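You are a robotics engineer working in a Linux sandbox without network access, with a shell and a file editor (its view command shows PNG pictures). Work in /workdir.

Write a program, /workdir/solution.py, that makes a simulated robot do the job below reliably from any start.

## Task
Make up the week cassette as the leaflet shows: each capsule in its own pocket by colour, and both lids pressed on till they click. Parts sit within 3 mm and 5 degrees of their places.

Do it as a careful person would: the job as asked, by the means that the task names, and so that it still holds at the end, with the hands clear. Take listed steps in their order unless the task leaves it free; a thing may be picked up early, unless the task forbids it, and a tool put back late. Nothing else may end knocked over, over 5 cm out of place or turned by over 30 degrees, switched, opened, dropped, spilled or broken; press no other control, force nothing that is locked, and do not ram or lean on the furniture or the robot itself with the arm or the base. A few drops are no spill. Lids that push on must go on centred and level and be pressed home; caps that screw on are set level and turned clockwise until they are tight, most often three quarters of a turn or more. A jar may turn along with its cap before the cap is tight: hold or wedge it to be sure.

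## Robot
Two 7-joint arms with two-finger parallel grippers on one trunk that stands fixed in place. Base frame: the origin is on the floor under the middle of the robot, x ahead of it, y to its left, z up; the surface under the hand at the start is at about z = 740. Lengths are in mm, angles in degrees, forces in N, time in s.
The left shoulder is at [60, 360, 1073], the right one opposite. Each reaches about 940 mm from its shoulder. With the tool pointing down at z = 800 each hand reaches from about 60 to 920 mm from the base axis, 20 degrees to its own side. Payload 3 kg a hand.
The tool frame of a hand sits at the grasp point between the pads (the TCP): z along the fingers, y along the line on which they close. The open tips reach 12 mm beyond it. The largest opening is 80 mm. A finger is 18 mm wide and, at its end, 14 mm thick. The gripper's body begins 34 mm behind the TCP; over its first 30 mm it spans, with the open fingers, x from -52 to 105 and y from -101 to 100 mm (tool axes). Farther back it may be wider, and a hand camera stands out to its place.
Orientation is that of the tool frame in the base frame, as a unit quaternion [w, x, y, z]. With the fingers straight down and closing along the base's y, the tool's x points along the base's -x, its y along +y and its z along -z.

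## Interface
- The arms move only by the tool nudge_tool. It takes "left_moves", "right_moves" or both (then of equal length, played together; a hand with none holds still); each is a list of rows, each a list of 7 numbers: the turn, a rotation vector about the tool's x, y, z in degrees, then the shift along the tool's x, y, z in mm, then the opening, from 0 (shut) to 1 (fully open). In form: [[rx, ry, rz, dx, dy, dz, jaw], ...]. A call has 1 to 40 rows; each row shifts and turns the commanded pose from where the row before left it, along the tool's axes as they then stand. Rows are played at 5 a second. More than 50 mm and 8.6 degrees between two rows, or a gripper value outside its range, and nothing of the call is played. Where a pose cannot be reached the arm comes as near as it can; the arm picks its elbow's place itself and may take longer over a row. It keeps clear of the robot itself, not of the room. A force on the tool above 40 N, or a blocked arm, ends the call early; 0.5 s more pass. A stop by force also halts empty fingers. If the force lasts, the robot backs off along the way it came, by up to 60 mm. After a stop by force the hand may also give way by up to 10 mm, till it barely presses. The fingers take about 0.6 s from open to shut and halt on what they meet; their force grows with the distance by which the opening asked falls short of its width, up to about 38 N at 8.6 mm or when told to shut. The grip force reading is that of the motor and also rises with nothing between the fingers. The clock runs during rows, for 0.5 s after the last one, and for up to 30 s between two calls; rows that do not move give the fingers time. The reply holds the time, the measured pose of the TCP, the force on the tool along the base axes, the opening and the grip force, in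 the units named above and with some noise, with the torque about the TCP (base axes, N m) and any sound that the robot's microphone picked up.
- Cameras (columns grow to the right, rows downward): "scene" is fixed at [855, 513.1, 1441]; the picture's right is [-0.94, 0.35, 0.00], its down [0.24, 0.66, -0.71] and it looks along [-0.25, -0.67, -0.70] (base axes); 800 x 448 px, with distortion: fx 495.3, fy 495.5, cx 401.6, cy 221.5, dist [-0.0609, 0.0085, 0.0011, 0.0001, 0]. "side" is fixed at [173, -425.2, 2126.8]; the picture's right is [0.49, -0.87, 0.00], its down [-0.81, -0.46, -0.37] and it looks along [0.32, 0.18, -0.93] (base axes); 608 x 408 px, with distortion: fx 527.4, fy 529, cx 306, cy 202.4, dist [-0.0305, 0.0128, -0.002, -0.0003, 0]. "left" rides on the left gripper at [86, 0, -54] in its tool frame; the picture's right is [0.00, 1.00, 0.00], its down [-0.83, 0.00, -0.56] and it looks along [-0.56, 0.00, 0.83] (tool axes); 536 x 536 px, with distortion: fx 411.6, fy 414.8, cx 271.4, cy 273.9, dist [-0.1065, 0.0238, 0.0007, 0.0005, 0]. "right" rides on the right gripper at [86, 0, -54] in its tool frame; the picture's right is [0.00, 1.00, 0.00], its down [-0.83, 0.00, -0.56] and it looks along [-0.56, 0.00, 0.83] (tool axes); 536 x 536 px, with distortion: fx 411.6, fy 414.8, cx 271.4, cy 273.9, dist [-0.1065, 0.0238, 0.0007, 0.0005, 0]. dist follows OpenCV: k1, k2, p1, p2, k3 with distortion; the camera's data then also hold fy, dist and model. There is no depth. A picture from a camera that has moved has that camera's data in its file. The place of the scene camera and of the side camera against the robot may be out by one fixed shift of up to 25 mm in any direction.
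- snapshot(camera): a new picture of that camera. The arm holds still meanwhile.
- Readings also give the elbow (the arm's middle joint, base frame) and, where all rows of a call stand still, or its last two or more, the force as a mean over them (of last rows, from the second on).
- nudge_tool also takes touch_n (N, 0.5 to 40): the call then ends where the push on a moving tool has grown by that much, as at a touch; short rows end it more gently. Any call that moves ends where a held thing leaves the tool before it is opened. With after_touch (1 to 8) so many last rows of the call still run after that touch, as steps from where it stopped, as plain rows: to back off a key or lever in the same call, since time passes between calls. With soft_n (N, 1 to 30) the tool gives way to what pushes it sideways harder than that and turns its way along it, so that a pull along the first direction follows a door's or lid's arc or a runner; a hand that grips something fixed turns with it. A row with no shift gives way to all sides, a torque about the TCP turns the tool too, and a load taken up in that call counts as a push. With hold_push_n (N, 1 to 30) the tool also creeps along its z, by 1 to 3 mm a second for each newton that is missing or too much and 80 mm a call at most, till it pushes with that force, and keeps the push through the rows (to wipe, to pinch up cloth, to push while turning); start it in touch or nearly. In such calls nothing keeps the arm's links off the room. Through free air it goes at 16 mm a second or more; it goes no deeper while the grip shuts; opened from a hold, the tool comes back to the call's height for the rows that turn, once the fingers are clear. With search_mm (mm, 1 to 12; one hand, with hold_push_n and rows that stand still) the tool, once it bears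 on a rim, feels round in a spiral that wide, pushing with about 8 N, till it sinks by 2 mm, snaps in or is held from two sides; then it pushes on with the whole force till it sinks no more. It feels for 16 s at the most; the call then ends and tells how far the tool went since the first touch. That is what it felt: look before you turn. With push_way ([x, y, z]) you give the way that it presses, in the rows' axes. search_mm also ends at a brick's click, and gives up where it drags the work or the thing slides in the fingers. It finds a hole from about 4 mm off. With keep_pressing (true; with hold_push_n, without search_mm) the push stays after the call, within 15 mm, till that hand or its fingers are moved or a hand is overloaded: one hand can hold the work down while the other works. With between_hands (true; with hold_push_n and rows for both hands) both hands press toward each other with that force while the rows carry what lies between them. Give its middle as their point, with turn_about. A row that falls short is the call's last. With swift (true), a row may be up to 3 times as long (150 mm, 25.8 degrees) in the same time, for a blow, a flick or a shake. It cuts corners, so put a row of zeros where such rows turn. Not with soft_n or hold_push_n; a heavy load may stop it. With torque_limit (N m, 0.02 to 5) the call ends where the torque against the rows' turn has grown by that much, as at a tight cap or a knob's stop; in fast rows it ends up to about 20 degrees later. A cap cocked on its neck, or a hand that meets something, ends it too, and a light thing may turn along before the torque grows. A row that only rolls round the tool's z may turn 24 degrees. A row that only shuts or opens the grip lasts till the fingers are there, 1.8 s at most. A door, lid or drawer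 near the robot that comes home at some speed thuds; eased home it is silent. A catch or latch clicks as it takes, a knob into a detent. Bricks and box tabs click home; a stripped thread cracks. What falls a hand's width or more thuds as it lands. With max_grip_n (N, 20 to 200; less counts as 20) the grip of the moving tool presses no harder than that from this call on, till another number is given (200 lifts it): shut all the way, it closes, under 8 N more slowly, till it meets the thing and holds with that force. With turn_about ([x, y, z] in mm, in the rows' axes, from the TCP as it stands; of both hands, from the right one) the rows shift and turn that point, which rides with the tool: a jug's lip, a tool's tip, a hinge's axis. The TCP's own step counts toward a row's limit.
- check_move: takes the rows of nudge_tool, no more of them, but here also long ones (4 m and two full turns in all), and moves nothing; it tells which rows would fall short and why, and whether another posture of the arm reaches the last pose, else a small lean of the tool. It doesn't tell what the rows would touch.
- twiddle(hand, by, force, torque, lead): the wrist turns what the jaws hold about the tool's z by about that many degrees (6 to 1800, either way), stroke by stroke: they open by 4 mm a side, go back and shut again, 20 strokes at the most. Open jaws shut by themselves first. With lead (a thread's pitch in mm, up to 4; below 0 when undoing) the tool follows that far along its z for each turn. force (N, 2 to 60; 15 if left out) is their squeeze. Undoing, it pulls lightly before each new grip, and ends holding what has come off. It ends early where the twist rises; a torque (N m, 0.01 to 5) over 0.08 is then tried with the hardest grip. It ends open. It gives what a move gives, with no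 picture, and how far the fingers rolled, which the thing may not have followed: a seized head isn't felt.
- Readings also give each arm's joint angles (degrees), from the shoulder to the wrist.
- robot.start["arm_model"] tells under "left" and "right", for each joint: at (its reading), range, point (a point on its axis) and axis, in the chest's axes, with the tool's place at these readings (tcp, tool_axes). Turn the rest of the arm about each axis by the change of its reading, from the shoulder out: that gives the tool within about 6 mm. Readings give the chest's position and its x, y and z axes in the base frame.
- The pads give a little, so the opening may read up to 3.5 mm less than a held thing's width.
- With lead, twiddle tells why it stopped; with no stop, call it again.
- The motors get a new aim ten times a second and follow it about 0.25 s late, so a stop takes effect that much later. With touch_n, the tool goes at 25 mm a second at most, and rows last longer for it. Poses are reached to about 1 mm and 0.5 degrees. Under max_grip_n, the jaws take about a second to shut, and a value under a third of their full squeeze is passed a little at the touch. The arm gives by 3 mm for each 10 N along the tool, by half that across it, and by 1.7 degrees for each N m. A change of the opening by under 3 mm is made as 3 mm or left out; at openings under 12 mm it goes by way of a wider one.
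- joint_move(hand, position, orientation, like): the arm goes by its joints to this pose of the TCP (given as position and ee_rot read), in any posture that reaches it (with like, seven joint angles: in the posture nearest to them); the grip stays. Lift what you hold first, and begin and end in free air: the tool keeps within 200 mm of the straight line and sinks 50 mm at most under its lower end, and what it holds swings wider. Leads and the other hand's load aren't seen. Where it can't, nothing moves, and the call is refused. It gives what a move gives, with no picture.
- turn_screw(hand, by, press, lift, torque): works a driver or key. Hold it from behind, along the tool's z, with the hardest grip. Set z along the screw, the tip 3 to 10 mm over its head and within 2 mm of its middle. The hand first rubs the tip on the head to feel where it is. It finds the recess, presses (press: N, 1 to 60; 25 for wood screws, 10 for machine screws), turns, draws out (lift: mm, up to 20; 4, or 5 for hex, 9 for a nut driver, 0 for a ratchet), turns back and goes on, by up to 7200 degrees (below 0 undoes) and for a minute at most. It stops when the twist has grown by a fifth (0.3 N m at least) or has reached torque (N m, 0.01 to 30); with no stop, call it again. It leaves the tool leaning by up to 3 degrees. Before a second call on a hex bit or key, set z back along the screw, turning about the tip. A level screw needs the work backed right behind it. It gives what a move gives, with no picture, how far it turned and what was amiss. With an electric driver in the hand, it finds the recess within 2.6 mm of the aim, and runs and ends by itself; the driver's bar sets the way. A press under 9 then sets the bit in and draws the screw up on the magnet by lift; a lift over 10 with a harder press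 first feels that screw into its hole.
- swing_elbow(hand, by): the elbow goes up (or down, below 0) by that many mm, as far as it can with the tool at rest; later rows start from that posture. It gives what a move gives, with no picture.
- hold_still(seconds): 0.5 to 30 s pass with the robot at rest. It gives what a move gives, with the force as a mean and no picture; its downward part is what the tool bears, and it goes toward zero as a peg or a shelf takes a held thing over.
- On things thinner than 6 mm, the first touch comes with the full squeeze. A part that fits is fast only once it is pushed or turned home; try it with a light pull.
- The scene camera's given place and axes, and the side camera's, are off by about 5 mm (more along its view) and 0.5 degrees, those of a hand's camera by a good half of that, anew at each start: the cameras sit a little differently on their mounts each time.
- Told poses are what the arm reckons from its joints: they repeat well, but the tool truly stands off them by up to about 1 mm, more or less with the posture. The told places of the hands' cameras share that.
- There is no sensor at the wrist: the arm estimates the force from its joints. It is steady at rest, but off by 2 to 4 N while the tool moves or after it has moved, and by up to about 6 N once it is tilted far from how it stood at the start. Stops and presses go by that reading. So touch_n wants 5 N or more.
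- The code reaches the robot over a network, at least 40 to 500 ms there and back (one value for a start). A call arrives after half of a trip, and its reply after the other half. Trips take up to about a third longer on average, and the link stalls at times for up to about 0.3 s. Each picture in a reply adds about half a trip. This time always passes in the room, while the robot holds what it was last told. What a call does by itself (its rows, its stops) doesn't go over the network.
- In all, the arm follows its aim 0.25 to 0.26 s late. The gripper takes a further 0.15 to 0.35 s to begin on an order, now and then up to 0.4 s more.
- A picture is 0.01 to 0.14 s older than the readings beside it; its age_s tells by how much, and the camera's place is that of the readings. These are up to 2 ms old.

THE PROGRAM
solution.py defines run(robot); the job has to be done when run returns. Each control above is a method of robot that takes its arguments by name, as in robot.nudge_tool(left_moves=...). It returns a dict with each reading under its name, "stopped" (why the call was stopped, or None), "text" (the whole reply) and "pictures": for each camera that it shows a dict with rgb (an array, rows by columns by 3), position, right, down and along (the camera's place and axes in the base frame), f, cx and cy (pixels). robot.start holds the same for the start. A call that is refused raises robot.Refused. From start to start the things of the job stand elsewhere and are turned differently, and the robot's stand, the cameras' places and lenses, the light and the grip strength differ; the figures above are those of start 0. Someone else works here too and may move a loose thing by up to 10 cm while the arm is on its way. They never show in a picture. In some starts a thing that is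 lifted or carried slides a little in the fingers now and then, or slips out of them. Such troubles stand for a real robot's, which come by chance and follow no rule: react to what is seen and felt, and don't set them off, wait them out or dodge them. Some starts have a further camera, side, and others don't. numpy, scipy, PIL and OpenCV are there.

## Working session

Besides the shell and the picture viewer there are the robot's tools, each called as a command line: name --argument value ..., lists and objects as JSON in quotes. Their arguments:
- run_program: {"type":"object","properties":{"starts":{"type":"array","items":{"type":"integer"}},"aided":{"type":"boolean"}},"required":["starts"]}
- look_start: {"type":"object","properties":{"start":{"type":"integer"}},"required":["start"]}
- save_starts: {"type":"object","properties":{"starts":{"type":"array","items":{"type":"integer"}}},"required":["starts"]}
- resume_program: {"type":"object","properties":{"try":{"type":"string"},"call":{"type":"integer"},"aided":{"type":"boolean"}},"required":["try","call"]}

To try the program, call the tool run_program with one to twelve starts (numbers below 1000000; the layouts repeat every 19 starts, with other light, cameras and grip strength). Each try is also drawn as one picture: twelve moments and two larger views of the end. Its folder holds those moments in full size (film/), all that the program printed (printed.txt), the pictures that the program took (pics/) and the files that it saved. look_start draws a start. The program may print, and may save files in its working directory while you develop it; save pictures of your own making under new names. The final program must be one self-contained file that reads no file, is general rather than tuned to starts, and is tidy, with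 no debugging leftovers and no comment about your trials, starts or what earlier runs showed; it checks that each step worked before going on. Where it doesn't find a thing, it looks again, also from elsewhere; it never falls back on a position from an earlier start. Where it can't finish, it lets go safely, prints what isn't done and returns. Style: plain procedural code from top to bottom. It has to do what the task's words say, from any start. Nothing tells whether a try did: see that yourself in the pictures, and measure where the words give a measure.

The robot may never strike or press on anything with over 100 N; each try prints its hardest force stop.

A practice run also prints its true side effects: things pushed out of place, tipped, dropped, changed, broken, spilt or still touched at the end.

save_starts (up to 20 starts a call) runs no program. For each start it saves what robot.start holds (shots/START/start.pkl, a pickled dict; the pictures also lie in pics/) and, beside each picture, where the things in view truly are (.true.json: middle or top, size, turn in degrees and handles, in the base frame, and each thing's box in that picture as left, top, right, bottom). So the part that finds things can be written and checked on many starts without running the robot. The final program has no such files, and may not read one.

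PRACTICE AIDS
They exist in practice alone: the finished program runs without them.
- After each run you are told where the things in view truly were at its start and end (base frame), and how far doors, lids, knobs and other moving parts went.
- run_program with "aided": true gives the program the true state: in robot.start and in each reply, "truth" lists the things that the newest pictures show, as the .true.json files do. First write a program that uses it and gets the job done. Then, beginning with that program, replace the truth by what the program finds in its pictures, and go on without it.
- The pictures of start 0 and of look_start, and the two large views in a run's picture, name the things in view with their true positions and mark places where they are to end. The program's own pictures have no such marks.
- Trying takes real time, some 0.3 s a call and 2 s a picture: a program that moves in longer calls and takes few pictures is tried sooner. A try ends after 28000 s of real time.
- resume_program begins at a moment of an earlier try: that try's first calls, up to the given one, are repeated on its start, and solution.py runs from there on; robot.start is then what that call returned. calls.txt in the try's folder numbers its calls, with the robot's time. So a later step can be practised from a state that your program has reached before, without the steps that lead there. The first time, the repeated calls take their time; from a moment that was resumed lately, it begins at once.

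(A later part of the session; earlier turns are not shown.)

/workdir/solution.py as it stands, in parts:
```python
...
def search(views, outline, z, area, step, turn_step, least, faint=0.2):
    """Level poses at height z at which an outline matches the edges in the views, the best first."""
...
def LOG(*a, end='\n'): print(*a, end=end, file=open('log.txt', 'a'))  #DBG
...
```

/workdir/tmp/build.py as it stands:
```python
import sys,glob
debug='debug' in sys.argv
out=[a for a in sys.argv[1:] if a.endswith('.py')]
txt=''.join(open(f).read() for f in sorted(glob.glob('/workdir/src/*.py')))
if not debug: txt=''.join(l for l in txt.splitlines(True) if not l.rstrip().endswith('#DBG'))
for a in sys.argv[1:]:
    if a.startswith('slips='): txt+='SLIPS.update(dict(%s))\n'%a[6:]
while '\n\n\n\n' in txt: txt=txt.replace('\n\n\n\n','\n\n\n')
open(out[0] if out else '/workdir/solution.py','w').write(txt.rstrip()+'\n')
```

run_program --starts '[187,188,189,190,191,192,193,194,195]' --aided true

```text
start 187: the program ran to its end; ended at 1001 s after 562 calls; force stops 0; side effects: none; picture: runs/075_start187/film.png
truly, at the start (base frame, mm): week cassette middle [643.0, -121.0, 747.0], turned 83.0 degrees; morning strip middle [438.0, -299.0, 749.0], turned 115.0 degrees; moringa capsule middle [552.0, 219.0, 749.0], turned 80.0 degrees; beetroot capsule middle [690.0, 181.0, 749.0], turned -74.0 degrees; moringa capsule middle [470.0, 65.0, 745.0], turned 30.0 degrees; beetroot capsule middle [712.0, 128.0, 749.0], turned -33.0 degrees; moringa capsule middle [509.0, 65.0, 745.0], turned 91.0 degrees; calcium capsule middle [766.0, 190.0, 749.0], turned -9.0 degrees; calcium capsule middle [766.0, 107.0, 749.0], turned 68.0 degrees; evening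 strip middle [631.0, -371.0, 753.0], turned -90.0 degrees; black seed capsule middle [648.0, 245.0, 749.0], turned -9.0 degrees; calcium capsule middle [759.0, 258.0, 749.0], turned 154.0 degrees; black seed capsule middle [646.0, 195.0, 749.0], turned -9.0 degrees; beetroot capsule middle [687.0, 231.0, 749.0], turned -22.0 degrees; black seed capsule middle [644.0, 145.0, 749.0], turned -9.0 degrees; moringa capsule middle [466.0, 166.0, 745.0], turned -49.0 degrees
truly, at the end (base frame, mm): week cassette middle [643.0, -121.0, 747.0], turned 83.0 degrees; morning strip middle [613.0, -122.0, 755.0], turned 83.0 degrees; moringa capsule middle [615.0, -95.0, 758.0], turned 173.0 degrees; beetroot capsule middle [610.0, -161.0, 758.0], turned -7.0 degrees; moringa capsule middle [612.0, -139.0, 758.0], turned 173.0 degrees; beetroot capsule middle [615.0, -118.0, 758.0], turned -7.0 degrees; moringa capsule middle [678.0, -80.0, 758.0], turned 173.0 degrees; calcium capsule middle [621.0, -52.0, 758.0], turned -7.0 degrees; calcium capsule middle [669.0, -168.0, 758.0], turned -7.0 degrees; evening strip middle [672.0, -129.0, 755.0], turned 83.0 degrees; black seed capsule middle [669.0, -145.0, 758.0], turned -7.0 degrees; calcium capsule middle [618.0, -75.0, 758.0], turned 173.0 degrees; black seed capsule middle [674.0, -102.0, 758.0], turned -7.0 degrees; beetroot capsule middle [673.0, -126.0, 758.0], turned -7.0 degrees; black seed capsule middle [680.0, -59.0, 758.0], turned -7.0 degrees; moringa capsule middle [605.0, -183.0, 758.0], turned 173.0 degrees
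The cassette is made up and both lids have clicked.

start 188: the program ran to its end; ended at 1205 s after 687 calls; force stops 0; side effects: none; picture: runs/075_start188/film.png
truly, at the start (base frame, mm): week cassette middle [708.0, -140.0, 747.0], turned -179.0 degrees; morning strip middle [510.0, -499.0, 749.0], turned 101.0 degrees; moringa capsule middle [603.0, 177.0, 749.0], turned 97.0 degrees; beetroot capsule middle [742.0, 165.0, 749.0], turned 4.0 degrees; moringa capsule middle [476.0, 78.0, 745.0], turned -145.0 degrees; beetroot capsule middle [739.0, 134.0, 749.0], turned 9.0 degrees; moringa capsule middle [595.0, 48.0, 749.0], turned -55.0 degrees; calcium capsule middle [802.0, 162.0, 749.0], turned -10.0 degrees; calcium capsule middle [799.0, 112.0, 749.0], turned 4.0 degrees; evening strip middle [692.0, -415.0, 753.0], turned -93.0 degrees; black seed capsule middle [665.0, 260.0, 749.0], turned 18.0 degrees; calcium capsule middle [804.0, 212.0, 749.0], turned -3.0 degrees; black seed capsule middle [682.0, 167.0, 749.0], turned -10.0 degrees; beetroot capsule middle [722.0, 235.0, 749.0], turned -58.0 degrees; black seed capsule middle [679.0, 117.0, 749.0], turned -10.0 degrees; moringa capsule middle [565.0, 268.0, 746.0], turned -145.0 degrees
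truly, at the end (base frame, mm): week cassette middle [707.0, -140.0, 747.0], turned -178.0 degrees; morning strip middle [712.0, -170.0, 755.0], turned -179.0 degrees; moringa capsule middle [775.0, -170.0, 758.0], turned 91.0 degrees; beetroot capsule middle [708.0, -170.0, 758.0], turned -89.0 degrees; moringa capsule middle [730.0, -168.0, 758.0], turned -91.0 degrees; beetroot capsule middle [705.0, -110.0, 758.0], turned -89.0 degrees; moringa capsule middle [687.0, -171.0, 758.0], turned -88.0 degrees; calcium capsule middle [641.0, -172.0, 758.0], turned -89.0 degrees; calcium capsule middle [751.0, -109.0, 758.0], turned -89.0 degrees; evening strip middle [710.0, -110.0, 755.0], turned -179.0 degrees; black seed capsule middle [640.0, -111.0, 758.0], turned -89.0 degrees; calcium capsule middle [664.0, -171.0, 758.0], turned -88.0 degrees; black seed capsule middle [685.0, -110.0, 758.0], turned -89.0 degrees; beetroot capsule middle [752.0, -169.0, 758.0], turned -92.0 degrees; black seed capsule middle [727.0, -109.0, 758.0], turned -89.0 degrees; moringa capsule middle [662.0, -111.0, 758.0], turned 91.0 degrees
The cassette is made up and both lids have clicked.

start 189: the program ran to its end; ended at 1118 s after 652 calls; force stops 0; side effects: none; picture: runs/075_start189/film.png
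truly, at the start (base frame, mm): week cassette middle [652.0, -243.0, 747.0], turned 148.0 degrees; morning strip middle [488.0, -477.0, 749.0], turned 94.0 degrees; moringa capsule middle [520.0, 116.0, 745.0], turned 81.0 degrees; beetroot capsule middle [750.0, 76.0, 749.0], turned 78.0 degrees; moringa capsule middle [625.0, 50.0, 749.0], turned 0.0 degrees; beetroot capsule middle [756.0, 26.0, 749.0], turned -158.0 degrees; moringa capsule middle [537.0, 7.0, 745.0], turned -146.0 degrees; calcium capsule middle [805.0, 100.0, 749.0], turned -7.0 degrees; calcium capsule middle [812.0, 19.0, 749.0], turned -55.0 degrees; evening strip middle [681.0, -508.0, 753.0], turned -89.0 degrees; black seed capsule middle [685.0, 150.0, 749.0], turned -7.0 degrees; calcium capsule middle [822.0, 159.0, 749.0], turned -176.0 degrees; black seed capsule middle [685.0, 100.0, 749.0], turned -7.0 degrees; beetroot capsule middle [722.0, 156.0, 749.0], turned -76.0 degrees; black seed capsule middle [667.0, 31.0, 749.0], turned -165.0 degrees; moringa capsule middle [652.0, 133.0, 749.0], turned 99.0 degrees
truly, at the end (base frame, mm): week cassette middle [651.0, -242.0, 747.0], turned 148.0 degrees; morning strip middle [640.0, -270.0, 755.0], turned 148.0 degrees; moringa capsule middle [693.0, -304.0, 758.0], turned 58.0 degrees; beetroot capsule middle [635.0, -267.0, 758.0], turned 58.0 degrees; moringa capsule middle [619.0, -255.0, 758.0], turned 60.0 degrees; beetroot capsule middle [674.0, -291.0, 758.0], turned -122.0 degrees; moringa capsule middle [654.0, -281.0, 758.0], turned -118.0 degrees; calcium capsule middle [599.0, -244.0, 758.0], turned -119.0 degrees; calcium capsule middle [705.0, -240.0, 758.0], turned -122.0 degrees; evening strip middle [670.0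, -219.0, 755.0], turned 148.0 degrees; black seed capsule middle [610.0, -182.0, 758.0], turned -122.0 degrees; calcium capsule middle [579.0, -234.0, 758.0], turned 58.0 degrees; black seed capsule middle [648.0, -207.0, 758.0], turned 58.0 degrees; beetroot capsule middle [666.0, -218.0, 758.0], turned -122.0 degrees; black seed capsule middle [722.0, -249.0, 758.0], turned -122.0 degrees; moringa capsule middle [628.0, -195.0, 758.0], turned 58.0 degrees
The cassette is made up and both lids have clicked.

start 190: the program ran to its end; ended at 1009 s after 602 calls; force stops 0; side effects: none; picture: runs/075_start190/film.png
truly, at the start (base frame, mm): week cassette middle [664.0, -187.0, 747.0], turned -128.0 degrees; morning strip middle [565.0, -492.0, 753.0], turned -83.0 degrees; moringa capsule middle [553.0, 101.0, 749.0], turned 134.0 degrees; beetroot capsule middle [709.0, 103.0, 749.0], turned 7.0 degrees; moringa capsule middle [426.0, -61.0, 745.0], turned 52.0 degrees; beetroot capsule middle [709.0, 37.0, 749.0], turned 118.0 degrees; moringa capsule middle [516.0, -32.0, 745.0], turned -88.0 degrees; calcium capsule middle [769.0, 102.0, 749.0], turned -7.0 degrees; calcium capsule middle [762.0, 9.0, 749.0], turned 123.0 degrees; evening strip middle [633.0, -484.0, 753.0], turned -83.0 degrees; black seed capsule middle [628.0, 186.0, 749.0], turned 77.0 degrees; calcium capsule middle [746.0, 199.0, 749.0], turned 0.0 degrees; black seed capsule middle [649.0, 103.0, 749.0], turned -7.0 degrees; beetroot capsule middle [710.0, 153.0, 749.0], turned -7.0 degrees; black seed capsule middle [652.0, 35.0, 749.0], turned 5.0 degrees; moringa capsule middle [584.0, 173.0, 749.0], turned 109.0 degrees
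truly, at the end (base frame, mm): week cassette middle [665.0, -188.0, 747.0], turned -128.0 degrees; morning strip middle [692.0, -203.0, 755.0], turned -128.0 degrees; moringa capsule middle [674.0, -223.0, 758.0], turned 142.0 degrees; beetroot capsule middle [690.0, -206.0, 758.0], turned 142.0 degrees; moringa capsule middle [702.0, -188.0, 758.0], turned 142.0 degrees; beetroot capsule middle [716.0, -170.0, 758.0], turned 142.0 degrees; moringa capsule middle [615.0, -205.0, 758.0], turned 142.0 degrees; calcium capsule middle [649.0, -257.0, 758.0], turned -38.0 degrees; calcium capsule middle [663.0, -241.0, 758.0], turned 142.0 degrees; evening strip middle [644.0, -166.0, 755.0], turned -128.0 degrees; black seed capsule middle [656.0, -154.0, 758.0], turned 142.0 degrees; calcium capsule middle [668.0, -135.0, 758.0], turned -38.0 degrees; black seed capsule middle [628.0, -188.0, 758.0], turned -38.0 degrees; beetroot capsule middle [642.0, -171.0, 758.0], turned -38.0 degrees; black seed capsule middle [602.0, -223.0, 758.0], turned -38.0 degrees; moringa capsule middle [730.0, -153.0, 758.0], turned 142.0 degrees
The cassette is made up and both lids have clicked.

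start 191: the program ran to its end; ended at 843 s after 546 calls; force stops 0; side effects: none; picture: runs/075_start191/film.png
truly, at the start (base frame, mm): week cassette middle [618.0, -96.0, 747.0], turned 158.0 degrees; morning strip middle [423.0, -302.0, 749.0], turned -106.0 degrees; moringa capsule middle [578.0, 199.0, 749.0], turned 128.0 degrees; beetroot capsule middle [700.0, 223.0, 749.0], turned 10.0 degrees; moringa capsule middle [576.0, 146.0, 749.0], turned 6.0 degrees; beetroot capsule middle [702.0, 173.0, 749.0], turned 10.0 degrees; moringa capsule middle [480.0, 161.0, 745.0], turned 169.0 degrees; calcium capsule middle [760.0, 225.0, 749.0], turned -4.0 degrees; calcium capsule middle [768.0, 154.0, 749.0], turned 46.0 degrees; evening strip middle [640.0, -367.0, 753.0], turned -88.0 degrees; black seed capsule middle [638.0, 270.0, 749.0], turned -4.0 degrees; calcium capsule middle [722.0, 313.0, 749.0], turned 172.0 degrees; black seed capsule middle [652.0, 221.0, 749.0], turned 113.0 degrees; beetroot capsule middle [697.0, 272.0, 749.0], turned -4.0 degrees; black seed capsule middle [642.0, 170.0, 749.0], turned -4.0 degrees; moringa capsule middle [402.0, 120.0, 745.0], turned -68.0 degrees
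truly, at the end (base frame, mm): week cassette middle [619.0, -95.0, 747.0], turned 158.0 degrees; morning strip middle [611.0, -124.0, 755.0], turned 158.0 degrees; moringa capsule middle [627.0, -131.0, 758.0], turned 68.0 degrees; beetroot capsule middle [607.0, -122.0, 758.0], turned -112.0 degrees; moringa capsule middle [590.0, -50.0, 758.0], turned -112.0 degrees; beetroot capsule middle [631.0, -67.0, 758.0], turned -112.0 degrees; moringa capsule middle [588.0, -116.0, 758.0], turned 68.0 degrees; calcium capsule middle [566.0, -106.0, 758.0], turned -112.0 degrees; calcium capsule middle [546.0, -99.0, 758.0], turned -113.0 degrees; evening strip middle [634.0, -69.0, 755.0], turned 158.0 degrees; black seed capsule middle [651.0, -76.0, 758.0], turned -112.0 degrees; calcium capsule middle [671.0, -85.0, 758.0], turned 68.0 degrees; black seed capsule middle [692.0, -92.0, 758.0], turned 68.0 degrees; beetroot capsule middle [649.0, -139.0, 758.0], turned -113.0 degrees; black seed capsule middle [609.0, -60.0, 758.0], turned -112.0 degrees; moringa capsule middle [669.0, -147.0, 758.0], turned -114.0 degrees
The cassette is made up and both lids have clicked.

start 192: the program ran to its end; ended at 964 s after 628 calls; force stops 1, the hardest at 40 N; side effects: none; picture: runs/075_start192/film.png
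truly, at the start (base frame, mm): week cassette middle [681.0, -155.0, 747.0], turned -66.0 degrees; morning strip middle [429.0, -335.0, 749.0], turned 106.0 degrees; moringa capsule middle [476.0, 53.0, 745.0], turned 43.0 degrees; beetroot capsule middle [687.0, 172.0, 749.0], turned 12.0 degrees; moringa capsule middle [586.0, 115.0, 749.0], turned -21.0 degrees; beetroot capsule middle [705.0, 109.0, 749.0], turned 104.0 degrees; moringa capsule middle [606.0, 46.0, 749.0], turned -77.0 degrees; calcium capsule middle [747.0, 177.0, 749.0], turned -2.0 degrees; calcium capsule middle [768.0, 109.0, 749.0], turned -179.0 degrees; evening strip middle [631.0, -421.0, 753.0], turned -90.0 degrees; black seed capsule middle [623.0, 216.0, 749.0], turned -2.0 degrees; calcium capsule middle [718.0, 262.0, 749.0], turned 94.0 degrees; black seed capsule middle [639.0, 166.0, 749.0], turned -105.0 degrees; beetroot capsule middle [683.0, 222.0, 749.0], turned -2.0 degrees; black seed capsule middle [632.0, 117.0, 749.0], turned -2.0 degrees; moringa capsule middle [556.0, 177.0, 749.0], turned -173.0 degrees
truly, at the end (base frame, mm): week cassette middle [683.0, -155.0, 747.0], turned -66.0 degrees; morning strip middle [709.0, -139.0, 755.0], turned -65.0 degrees; moringa capsule middle [700.0, -122.0, 758.0], turned 25.0 degrees; beetroot capsule middle [654.0, -168.0, 758.0], turned -156.0 degrees; moringa capsule middle [720.0, -163.0, 758.0], turned -154.0 degrees; beetroot capsule middle [692.0, -103.0, 758.0], turned 25.0 degrees; moringa capsule middle [682.0, -83.0, 758.0], turned -155.0 degrees; calcium capsule middle [637.0, -129.0, 758.0], turned -156.0 degrees; calcium capsule middle [728.0, -184.0, 758.0], turned -155.0 degrees; evening strip middle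 [654.0, -164.0, 755.0], turned -66.0 degrees; black seed capsule middle [682.0, -229.0, 758.0], turned 24.0 degrees; calcium capsule middle [739.0, -202.0, 758.0], turned 25.0 degrees; black seed capsule middle [646.0, -147.0, 758.0], turned -157.0 degrees; beetroot capsule middle [711.0, -143.0, 758.0], turned -154.0 degrees; black seed capsule middle [666.0, -188.0, 758.0], turned 24.0 degrees; moringa capsule middle [673.0, -209.0, 758.0], turned -156.0 degrees
The cassette is made up and both lids have clicked.

start 193: the program ran to its end; ended at 1189 s after 608 calls; force stops 0; side effects: none; picture: runs/075_start193/film.png
truly, at the start (base frame, mm): week cassette middle [643.0, -177.0, 747.0], turned -100.0 degrees; morning strip middle [441.0, -377.0, 749.0], turned 88.0 degrees; moringa capsule middle [580.0, 119.0, 749.0], turned 0.0 degrees; beetroot capsule middle [700.0, 120.0, 749.0], turned 7.0 degrees; moringa capsule middle [486.0, 113.0, 745.0], turned -13.0 degrees; beetroot capsule middle [724.0, 69.0, 749.0], turned -59.0 degrees; moringa capsule middle [500.0, 13.0, 745.0], turned 49.0 degrees; calcium capsule middle [760.0, 120.0, 749.0], turned -7.0 degrees; calcium capsule middle [760.0, 70.0, 749.0], turned 7.0 degrees; evening strip middle [637.0, -501.0, 753.0], turned -92.0 degrees; black seed capsule middle [639.0, 169.0, 749.0], turned -7.0 degrees; calcium capsule middle [744.0, 176.0, 749.0], turned 156.0 degrees; black seed capsule middle [640.0, 119.0, 749.0], turned -7.0 degrees; beetroot capsule middle [683.0, 152.0, 749.0], turned -159.0 degrees; black seed capsule middle [655.0, 86.0, 749.0], turned 133.0 degrees; moringa capsule middle [602.0, 199.0, 749.0], turned -97.0 degrees
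truly, at the end (base frame, mm): week cassette middle [645.0, -176.0, 747.0], turned -100.0 degrees; morning strip middle [676.0, -177.0, 755.0], turned -100.0 degrees; moringa capsule middle [670.0, -201.0, 758.0], turned -10.0 degrees; beetroot capsule middle [674.0, -180.0, 758.0], turned -12.0 degrees; moringa capsule middle [680.0, -158.0, 758.0], turned 170.0 degrees; beetroot capsule middle [681.0, -137.0, 758.0], turned 170.0 degrees; moringa capsule middle [685.0, -116.0, 758.0], turned -12.0 degrees; calcium capsule middle [623.0, -129.0, 758.0], turned -9.0 degrees; calcium capsule middle [667.0, -225.0, 758.0], turned -10.0 degrees; evening strip middle [617.0, -167.0, 755.0], turned -99.0 degrees; black seed capsule middle [613.0, -194.0, 758.0], turned -9.0 degrees; calcium capsule middle [664.0, -245.0, 758.0], turned -11.0 degrees; black seed capsule middle [605.0, -237.0, 758.0], turned 171.0 degrees; beetroot capsule middle [615.0, -171.0, 758.0], turned 171.0 degrees; black seed capsule middle [619.0, -150.0, 758.0], turned 171.0 degrees; moringa capsule middle [609.0, -216.0, 758.0], turned -9.0 degrees
The cassette is made up and both lids have clicked.

start 194: the program ran to its end; ended at 980 s after 532 calls; force stops 0; side effects: none; picture: runs/075_start194/film.png
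truly, at the start (base frame, mm): week cassette middle [656.0, -113.0, 747.0], turned 163.0 degrees; morning strip middle [561.0, -366.0, 753.0], turned -92.0 degrees; moringa capsule middle [456.0, 232.0, 745.0], turned 48.0 degrees; beetroot capsule middle [707.0, 206.0, 749.0], turned 7.0 degrees; moringa capsule middle [500.0, 143.0, 745.0], turned 148.0 degrees; beetroot capsule middle [706.0, 156.0, 749.0], turned 7.0 degrees; moringa capsule middle [498.0, 67.0, 745.0], turned -4.0 degrees; calcium capsule middle [785.0, 202.0, 749.0], turned 31.0 degrees; calcium capsule middle [773.0, 117.0, 749.0], turned -45.0 degrees; evening strip middle [629.0, -369.0, 753.0], turned -92.0 degrees; black seed capsule middle [647.0, 290.0, 749.0], turned 56.0 degrees; calcium capsule middle [739.0, 291.0, 749.0], turned -86.0 degrees; black seed capsule middle [669.0, 194.0, 749.0], turned 133.0 degrees; beetroot capsule middle [707.0, 256.0, 749.0], turned -7.0 degrees; black seed capsule middle [646.0, 156.0, 749.0], turned -7.0 degrees; moringa capsule middle [498.0, 284.0, 745.0], turned 59.0 degrees
truly, at the end (base frame, mm): week cassette middle [656.0, -114.0, 747.0], turned 163.0 degrees; morning strip middle [652.0, -144.0, 755.0], turned 163.0 degrees; moringa capsule middle [711.0, -164.0, 758.0], turned 73.0 degrees; beetroot capsule middle [649.0, -144.0, 758.0], turned -107.0 degrees; moringa capsule middle [670.0, -149.0, 758.0], turned 73.0 degrees; beetroot capsule middle [665.0, -86.0, 758.0], turned -107.0 degrees; moringa capsule middle [625.0, -73.0, 758.0], turned -107.0 degrees; calcium capsule middle [709.0, -98.0, 758.0], turned -108.0 degrees; calcium capsule middle [584.0, -124.0, 758.0], turned -107.0 degrees; evening strip middle [670.0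, -87.0, 755.0], turned 163.0 degrees; black seed capsule middle [604.0, -65.0, 758.0], turned 73.0 degrees; calcium capsule middle [606.0, -130.0, 758.0], turned -107.0 degrees; black seed capsule middle [728.0, -106.0, 758.0], turned 71.0 degrees; beetroot capsule middle [690.0, -156.0, 758.0], turned -109.0 degrees; black seed capsule middle [646.0, -79.0, 758.0], turned -107.0 degrees; moringa capsule middle [626.0, -136.0, 758.0], turned 73.0 degrees
The cassette is made up and both lids have clicked.

start 195: the program ran to its end; ended at 1458 s after 786 calls; force stops 0; side effects: none; picture: runs/075_start195/film.png
truly, at the start (base frame, mm): week cassette middle [693.0, -38.0, 747.0], turned 2.0 degrees; morning strip middle [615.0, -303.0, 753.0], turned -86.0 degrees; moringa capsule middle [557.0, 247.0, 745.0], turned -18.0 degrees; beetroot capsule middle [728.0, 273.0, 749.0], turned 166.0 degrees; moringa capsule middle [593.0, 186.0, 749.0], turned 26.0 degrees; beetroot capsule middle [745.0, 200.0, 749.0], turned 7.0 degrees; moringa capsule middle [531.0, 115.0, 745.0], turned 26.0 degrees; calcium capsule middle [805.0, 250.0, 749.0], turned -7.0 degrees; calcium capsule middle [792.0, 224.0, 749.0], turned 15.0 degrees; evening strip middle [683.0, -299.0, 753.0], turned -86.0 degrees; black seed capsule middle [679.0, 333.0, 749.0], turned 123.0 degrees; calcium capsule middle [762.0, 345.0, 749.0], turned -156.0 degrees; black seed capsule middle [685.0, 250.0, 749.0], turned -7.0 degrees; beetroot capsule middle [745.0, 300.0, 749.0], turned -7.0 degrees; black seed capsule middle [685.0, 200.0, 749.0], turned -7.0 degrees; moringa capsule middle [491.0, 198.0, 745.0], turned -138.0 degrees
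truly, at the end (base frame, mm): week cassette middle [693.0, -40.0, 747.0], turned 2.0 degrees; morning strip middle [688.0, -10.0, 755.0], turned 2.0 degrees; moringa capsule middle [714.0, -9.0, 758.0], turned -88.0 degrees; beetroot capsule middle [694.0, -71.0, 758.0], turned 92.0 degrees; moringa capsule middle [739.0, -68.0, 758.0], turned 92.0 degrees; beetroot capsule middle [648.0, -12.0, 758.0], turned -88.0 degrees; moringa capsule middle [670.0, -11.0, 758.0], turned 89.0 degrees; calcium capsule middle [759.0, -7.0, 758.0], turned -88.0 degrees; calcium capsule middle [735.0, -10.0, 758.0], turned -88.0 degrees; evening strip middle [691.0, -70.0, 755.0], turned 2.0 degrees; black seed capsule middle [717.0, -69.0, 758.0], turned 92.0 degrees; calcium capsule middle [650.0, -72.0, 758.0], turned 92.0 degrees; black seed capsule middle [672.0, -71.0, 758.0], turned -88.0 degrees; beetroot capsule middle [691.0, -9.0, 758.0], turned -88.0 degrees; black seed capsule middle [630.0, -71.0, 758.0], turned -88.0 degrees; moringa capsule middle [627.0, -11.0, 758.0], turned -88.0 degrees
The cassette is made up and both lids have clicked.
```

```bash
cd /workdir && python3 tmp/build.py; for n in $(seq 187 195); do echo -n "$n: "; grep -ao "BEFORE.*\|AFTER.*\|FORCED.*\|FAKE DROP.*\|TILT.*\|tilted [0-9]*" runs/075_start$n/log.txt | tr '\n' ';' | sed 's/morning/M/g; s/evening/E/g'; echo; done
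python3 - <<'EOF'
import re,numpy as np
R=[]
for n in range(187,196):
    for l in open('/workdir/runs/075_start%d/log.txt'%n):
        m=re.search(r'under lid (\w+) (\d) (\S+) R\[.* yaw (\S+)\]',l)
        if m: R.append((n,m[1][0],int(m[2]),float(m[3]),int(m[4])))
e=np.array([r[3]-r[4] for r in R]); thu=np.array([r[2]==3 for r in R])
print(len(R),'rms',e[~thu].std().round(1),'THU',thu.sum(),e[thu].std().round(1)); print([r for r in R if abs(r[3]-r[4])>2 or abs(r[3])>=4 or abs(r[4])>=4])
EOF
grep -an "stop\|STOP" runs/075_start192/log.txt | grep -vi touch | cut -c1-200 | head -5; grep -n "stopped" src/f_arms.py | grep DBG | cut -c1-200
```

```text
187: BEFORE [4, 4, 6];tilted 9;TILT M True;tilted 9;TILT E True;AFTER [0, 0, 0] [];
188: BEFORE [2, 3, 3];AFTER [2, 3, 3] [];tilted 9;TILT E True;FORCED True;AFTER [1, 3, 4] [];
189: BEFORE [3, 4, 4];FAKE DROP 23;tilted 6;TILT E True;tilted 9;TILT E True;AFTER [2, 3, 4] [];
190: BEFORE [2, 3, 4];tilted 9;TILT NOT DOWN;TILT M True;tilted 9;TILT E True;AFTER [0, 0, 0] [];
191: BEFORE [2, 2, 3];AFTER [2, 2, 3] [];tilted 9;TILT E True;FORCED True;AFTER [1, 1, 2] [];
192: BEFORE [2, 4, 4];FAKE DROP 31;tilted 8;TILT M True;FAKE DROP 30;tilted 8;TILT M True;AFTER [1, 2, 2] [];
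193: BEFORE [2, 2, 4];AFTER [2, 2, 4] [];tilted 9;TILT E True;FORCED True;AFTER [1, 2, 2] [];
194: BEFORE [2, 3, 5];FAKE DROP 21;tilted 6;TILT M True;FAKE DROP 20;tilted 6;TILT E True;AFTER [1, 2, 2] [];
195: BEFORE [1, 2, 3];AFTER [1, 2, 3] [];tilted 9;TILT E True;FORCED True;AFTER [0, 0, 3] [];
223 rms 0.8 THU 31 0.6
[(187, 'm', 1, -4.0, -4), (187, 'e', 1, -5.0, -6), (188, 'm', 1, -3.5, -4), (189, 'm', 2, 3.0, 4), (189, 'm', 2, 2.0, 4), (189, 'm', 2, 2.5, 4), (190, 'm', 2, 3.5, 4), (190, 'm', 3, -4.0, -3), (192, 'm', 5, 3.0, 4), (192, 'm', 6, -5.0, -4), (192, 'm', 0, 4.5, 4), (193, 'e', 6, 3.5, 4), (194, 'm', 1, 4.0, 3), (194, 'e', 6, 5.5, 5)]
197:stopped right in row 4 (right hand): the force on the tool passed its limit at 40 N (the readings are from after the stop); the commanded pose is now the measured one (710.8 -142.2 781.3 y114.5 l2
54:    if SLIP(work, hand, rows): return work["reading"]["stopped"] or "slip"  #DBG
60:            LOG('stopped', hand, work["reading"]["stopped"].replace("the force on the tool changed by as much as was asked; the commanded pose now lies on the row's line, as far along as the tool g
147:        LOG('now', work["reading"][hand + "_joint angles"], work["reading"]["stopped"])  #DBG
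```

```bash
cd /workdir && sed -n 191,199p runs/075_start192/log.txt | cut -c1-260; grep -an "BEFORE" runs/075_start192/log.txt | cut -c1-40
```

```text
   #90 held (-0.5 0.3 -14.0 y-0.3 l0.2,2.0) 0.93 (-0.5 0.8 -14.8 y-0.8 l0.4,-0.8) 0.83
cassette (681.8 -155.3 755.1 y-65.4 l0.1,-0.0) 0.91 0.6 pol 0.92 first 1.83 T[681 -155 747 y-66 t0]
strip under lid (-0.1 0.1 0.0 y-0.1 l-0.0,0.0) 
settle 0.25 0.31
stopped right in row 21 (right hand): touch (709.3 -142.2 782.2 y114.5 l2.1,0.7)
lowered (-0.2 -0.2 1.0 y-0.3 l0.0,-0.2) [-1.0, 0.0, 0.4] 
stopped right in row 4 (right hand): the force on the tool passed its limit at 40 N (the readings are from after the stop); the commanded pose is now the measured one (710.8 -142.2 781.3 y114.5 l2.0,0.8)
SET ASIDE (650.0 70.0 751.5 y0.0 l0.0,0.0)
   #91 part (702.8 -422.6 749.1 y90.5 l1.7,-0.7) 1.05 T[653 -164 755 y-65 t0]
228:BEFORE [2, 4, 4]
```

```bash
cd /workdir && sed -n 199,228p runs/075_start192/log.txt | cut -c1-170; sed -n 186,190p runs/075_start192/log.txt | cut -c1-170; for r in 071 075; do grep -aho "pressed.*" runs/${r}_*/log.txt | awk '{gsub(/\]/,""); printf "%s/%s ", $2, $6}'; done
```

```text
   #91 part (702.8 -422.6 749.1 y90.5 l1.7,-0.7) 1.05 T[653 -164 755 y-65 t0]
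   #92 part (701.7 -423.6 751.9 y90.0 l0.3,0.3) 0.99 T[653 -164 755 y-65 t0]
grasp (-0.3 -0.2 0.6 y-0.2 l0.2,0.1)
   #93 held (0.3 0.0 -15.5 y0.0 l0.0,-0.1) 0.97 (0.2 -0.3 -15.2 y-0.0 l-0.2,-0.3) 1.0
   #94 held (0.3 0.0 -15.5 y0.0 l0.0,-0.1) 0.98 (-0.0 -0.3 -15.2 y-0.1 l-0.3,-0.2) 0.96
   #95 held (0.3 0.0 -15.5 y0.0 l0.0,-0.1) 0.66 (0.2 -0.2 -17.8 y-0.0 l-0.3,-0.1) 0.98
cassette (683.0 -154.8 755.2 y-65.3 l0.4,-0.2) 0.94 0.63 pol 0.95 first 1.89 T[682 -155 747 y-66 t0]
strip under lid (-0.1 0.1 0.1 y-0.2 l0.0,-0.0) 
stopped right in row 26 (right hand): touch (710.3 -141.7 785.6 y114.7 l-0.1,0.1)
lowered (0.0 -0.3 0.5 y0.1 l-0.2,0.0) [0.1, -1.2, 1.5] 
heard snap
pressed 7.6 1.2 [-6.2, -3.9, 15.2] 
eased 1.1 [-0.7, -1.8, 3.6] 
opened 
   #96 part (649.9 70.3 749.8 y0.4 l-0.5,0.4) 1.09 T[709 -139 755 y-65 t0]
   #97 part (647.0 69.9 751.4 y-0.1 l-0.6,-0.6) 1.04 T[709 -139 755 y-65 t0]
settle 0.74 0.36
grasp (0.2 -0.0 0.5 y-0.2 l-0.2,-0.2)
   #98 held (-0.2 0.0 -15.4 y0.0 l0.0,0.2) 0.96 (-0.8 0.0 -14.6 y-0.1 l-0.1,0.2) 0.96
   #99 held (-0.2 0.0 -15.4 y0.0 l0.0,0.2) 0.97 (-0.6 -0.2 -15.3 y0.9 l0.1,-2.6) 0.92
   #100 held (-0.2 0.0 -15.4 y0.0 l0.0,0.2) 0.92 (-0.7 -0.5 -16.0 y-0.4 l0.1,1.0) 0.98
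cassette (683.0 -154.9 755.1 y-65.4 l0.2,0.1) 0.88 0.62 pol 0.83 first 1.71 T[683 -155 747 y-66 t0]
strip under lid (0.5 -0.0 -0.0 y0.1 l0.0,0.0) 
stopped right in row 28 (right hand): touch (655.8 -166.6 782.0 y114.5 l0.3,-0.0)
lowered (0.4 -0.4 -0.5 y-0.3 l-0.1,0.0) [-1.0, -0.1, 0.6] 
heard snap
pressed 9.5 1.4 [-6.9, -0.6, 19.2] 
eased 1.3 [-0.5, 2.3, 2.7] 
opened 
BEFORE [2, 4, 4]
   #87 part (772.6 -420.4 749.0 y90.5 l1.1,-1.8) 1.01 T[652 -164 755 y-65 t0]
settle 0.63 0.22
grasp (-0.6 0.2 1.2 y-0.2 l-0.1,0.1)
   #88 held (0.6 0.0 -16.1 y0.0 l0.0,-0.1) 0.55 (-0.5 0.3 -14.0 y-0.3 l0.2,2.0) 0.99
   #89 held (-0.5 0.3 -14.0 y-0.3 l0.2,2.0) 0.98 (-0.5 0.4 -14.3 y-0.1 l0.2,2.4) 0.97
17.1/26.4 9.5/22.1 11.4/22.4 13.3/21.7 7.6/17.3 11.4/23.0 13.3/26.2 11.4/25.8 11.4/25.6 9.5/22.7 7.6/13.6 9.5/19.0 11.4/24.0 11.4/21.5 17.1/29.8 7.6/18.0 15.2/26.8 11.4/19.1 9.5/17.1 15.2/29.8 9.5/17.8 17.1/29.8 13.3/20.7 15.2/25.6 9.5/17.1 15.2/26.2 9.5/19.9 9.5/18.0 11.4/22.3 13.3/25.5 7.6/15.2 9.5/19.2 13.3/21.9 19.0/30.4 11.4/25.8 15.2/22.9 7.6/14.6 11.4/20.8 
```

```bash
cd /workdir && python3 tmp/build.py && cp solution.py tmp/final_v17.py && rm -rf tmp/src_v17 && cp -r src tmp/src_v17 && python3 tmp/lint.py solution.py; grep -c "DBG\|LOG(\|truth" solution.py; head -3 solution.py; sed -n '/^# -* closed strips/,/^def run/p' solution.py | sed -n '1,22p;62,110p'
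```

```text
unused top ['run']
unused in drawing_outline {'eye'}
unused in find_mount {'eye'}
UNDEFINED in park {'suppress'}
1970 lines; 0 over 120
0
"""Make up the week cassette as the leaflet shows: strips, morning capsules, evening capsules, lids, last check.

Lengths are in mm, angles in degrees, and a pose is a 4 x 4 matrix.  The frame of the cassette, the mat, a strip
# ---------------------------------------------------------------- closed strips

def all_straight(work, name):
    """Look through a strip's lid whether its capsules lie straight; the one under the handle is seen from an end."""
    hand = viewing_hand(work)
    for index in (0, 1, 2, 4, 5, 6, 3):
        hidden = abs(POCKETS[index]) < HANDLE[0]
        view = view_pocket(work, hand, name, index, 90 if hidden else 0)
        if view is None:
            return False
        if hidden:
            skew = ends_skew(view, raised(pocket_pose(work, name, index), CAPSULE_SEAT))
        else:
            skew = pocket_skew(work, view, name, index)
        if abs(skew) >= 4:
            return False
    return True


def plan_tilt(work, name, tried):
    """The hand, the lid's pose that suits it, and the hand's way as it tips a closed strip up about one end.

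def true_up(work):
    """Tilt each closed strip in which a lid has jolted a capsule askew, and look again.  Returns what stays amiss."""
    tried = {name: [] for name in ROWS}
    askew = [name for name in ROWS if not all_straight(work, name)]
    while askew and all(len(tried[name]) < 3 for name in askew):
        for name in askew:
            if not tilt_strip(work, name, tried[name]):
                return [f"laying the closed {name} strip back in its bay"]
        askew = [name for name in ROWS if not all_straight(work, name)]
    return [f"laying all {name} capsules straight" for name in askew]

# ---------------------------------------------------------------- the job

def make_up(work):
    """Do the leaflet's steps in their order.  Returns what is left undone."""
    for round_number in range(3):
        if take_stock(work, round_number):
            break
    if work["plan"] is None or work["cassette"] is None or work["mat"] is None:
        return ["anything: the leaflet, the cassette or the mat was not found"]
    for name in ROWS:
        if not seat_strip(work, name):
            return [f"the {name} strip and all steps after it"]
    pockets = [(name, index) for name in ROWS for index in range(len(POCKETS))]
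    for _ in range(2):
        for name, index in pockets:
            fill_pocket(work, name, index)
        check_pockets(work)
        if len(work["filled"]) == len(pockets):
            break
    undone = [f"{name} pocket {index + 1}" for name, index in pockets
              if work["filled"].get((name, index)) != work["plan"][name][index]]
    if undone:
        return undone + ["the lids"]
    undone = [f"the {name} lid" for name in ROWS if not close_strip(work, name)]
    return undone or true_up(work)


def run(robot):
```

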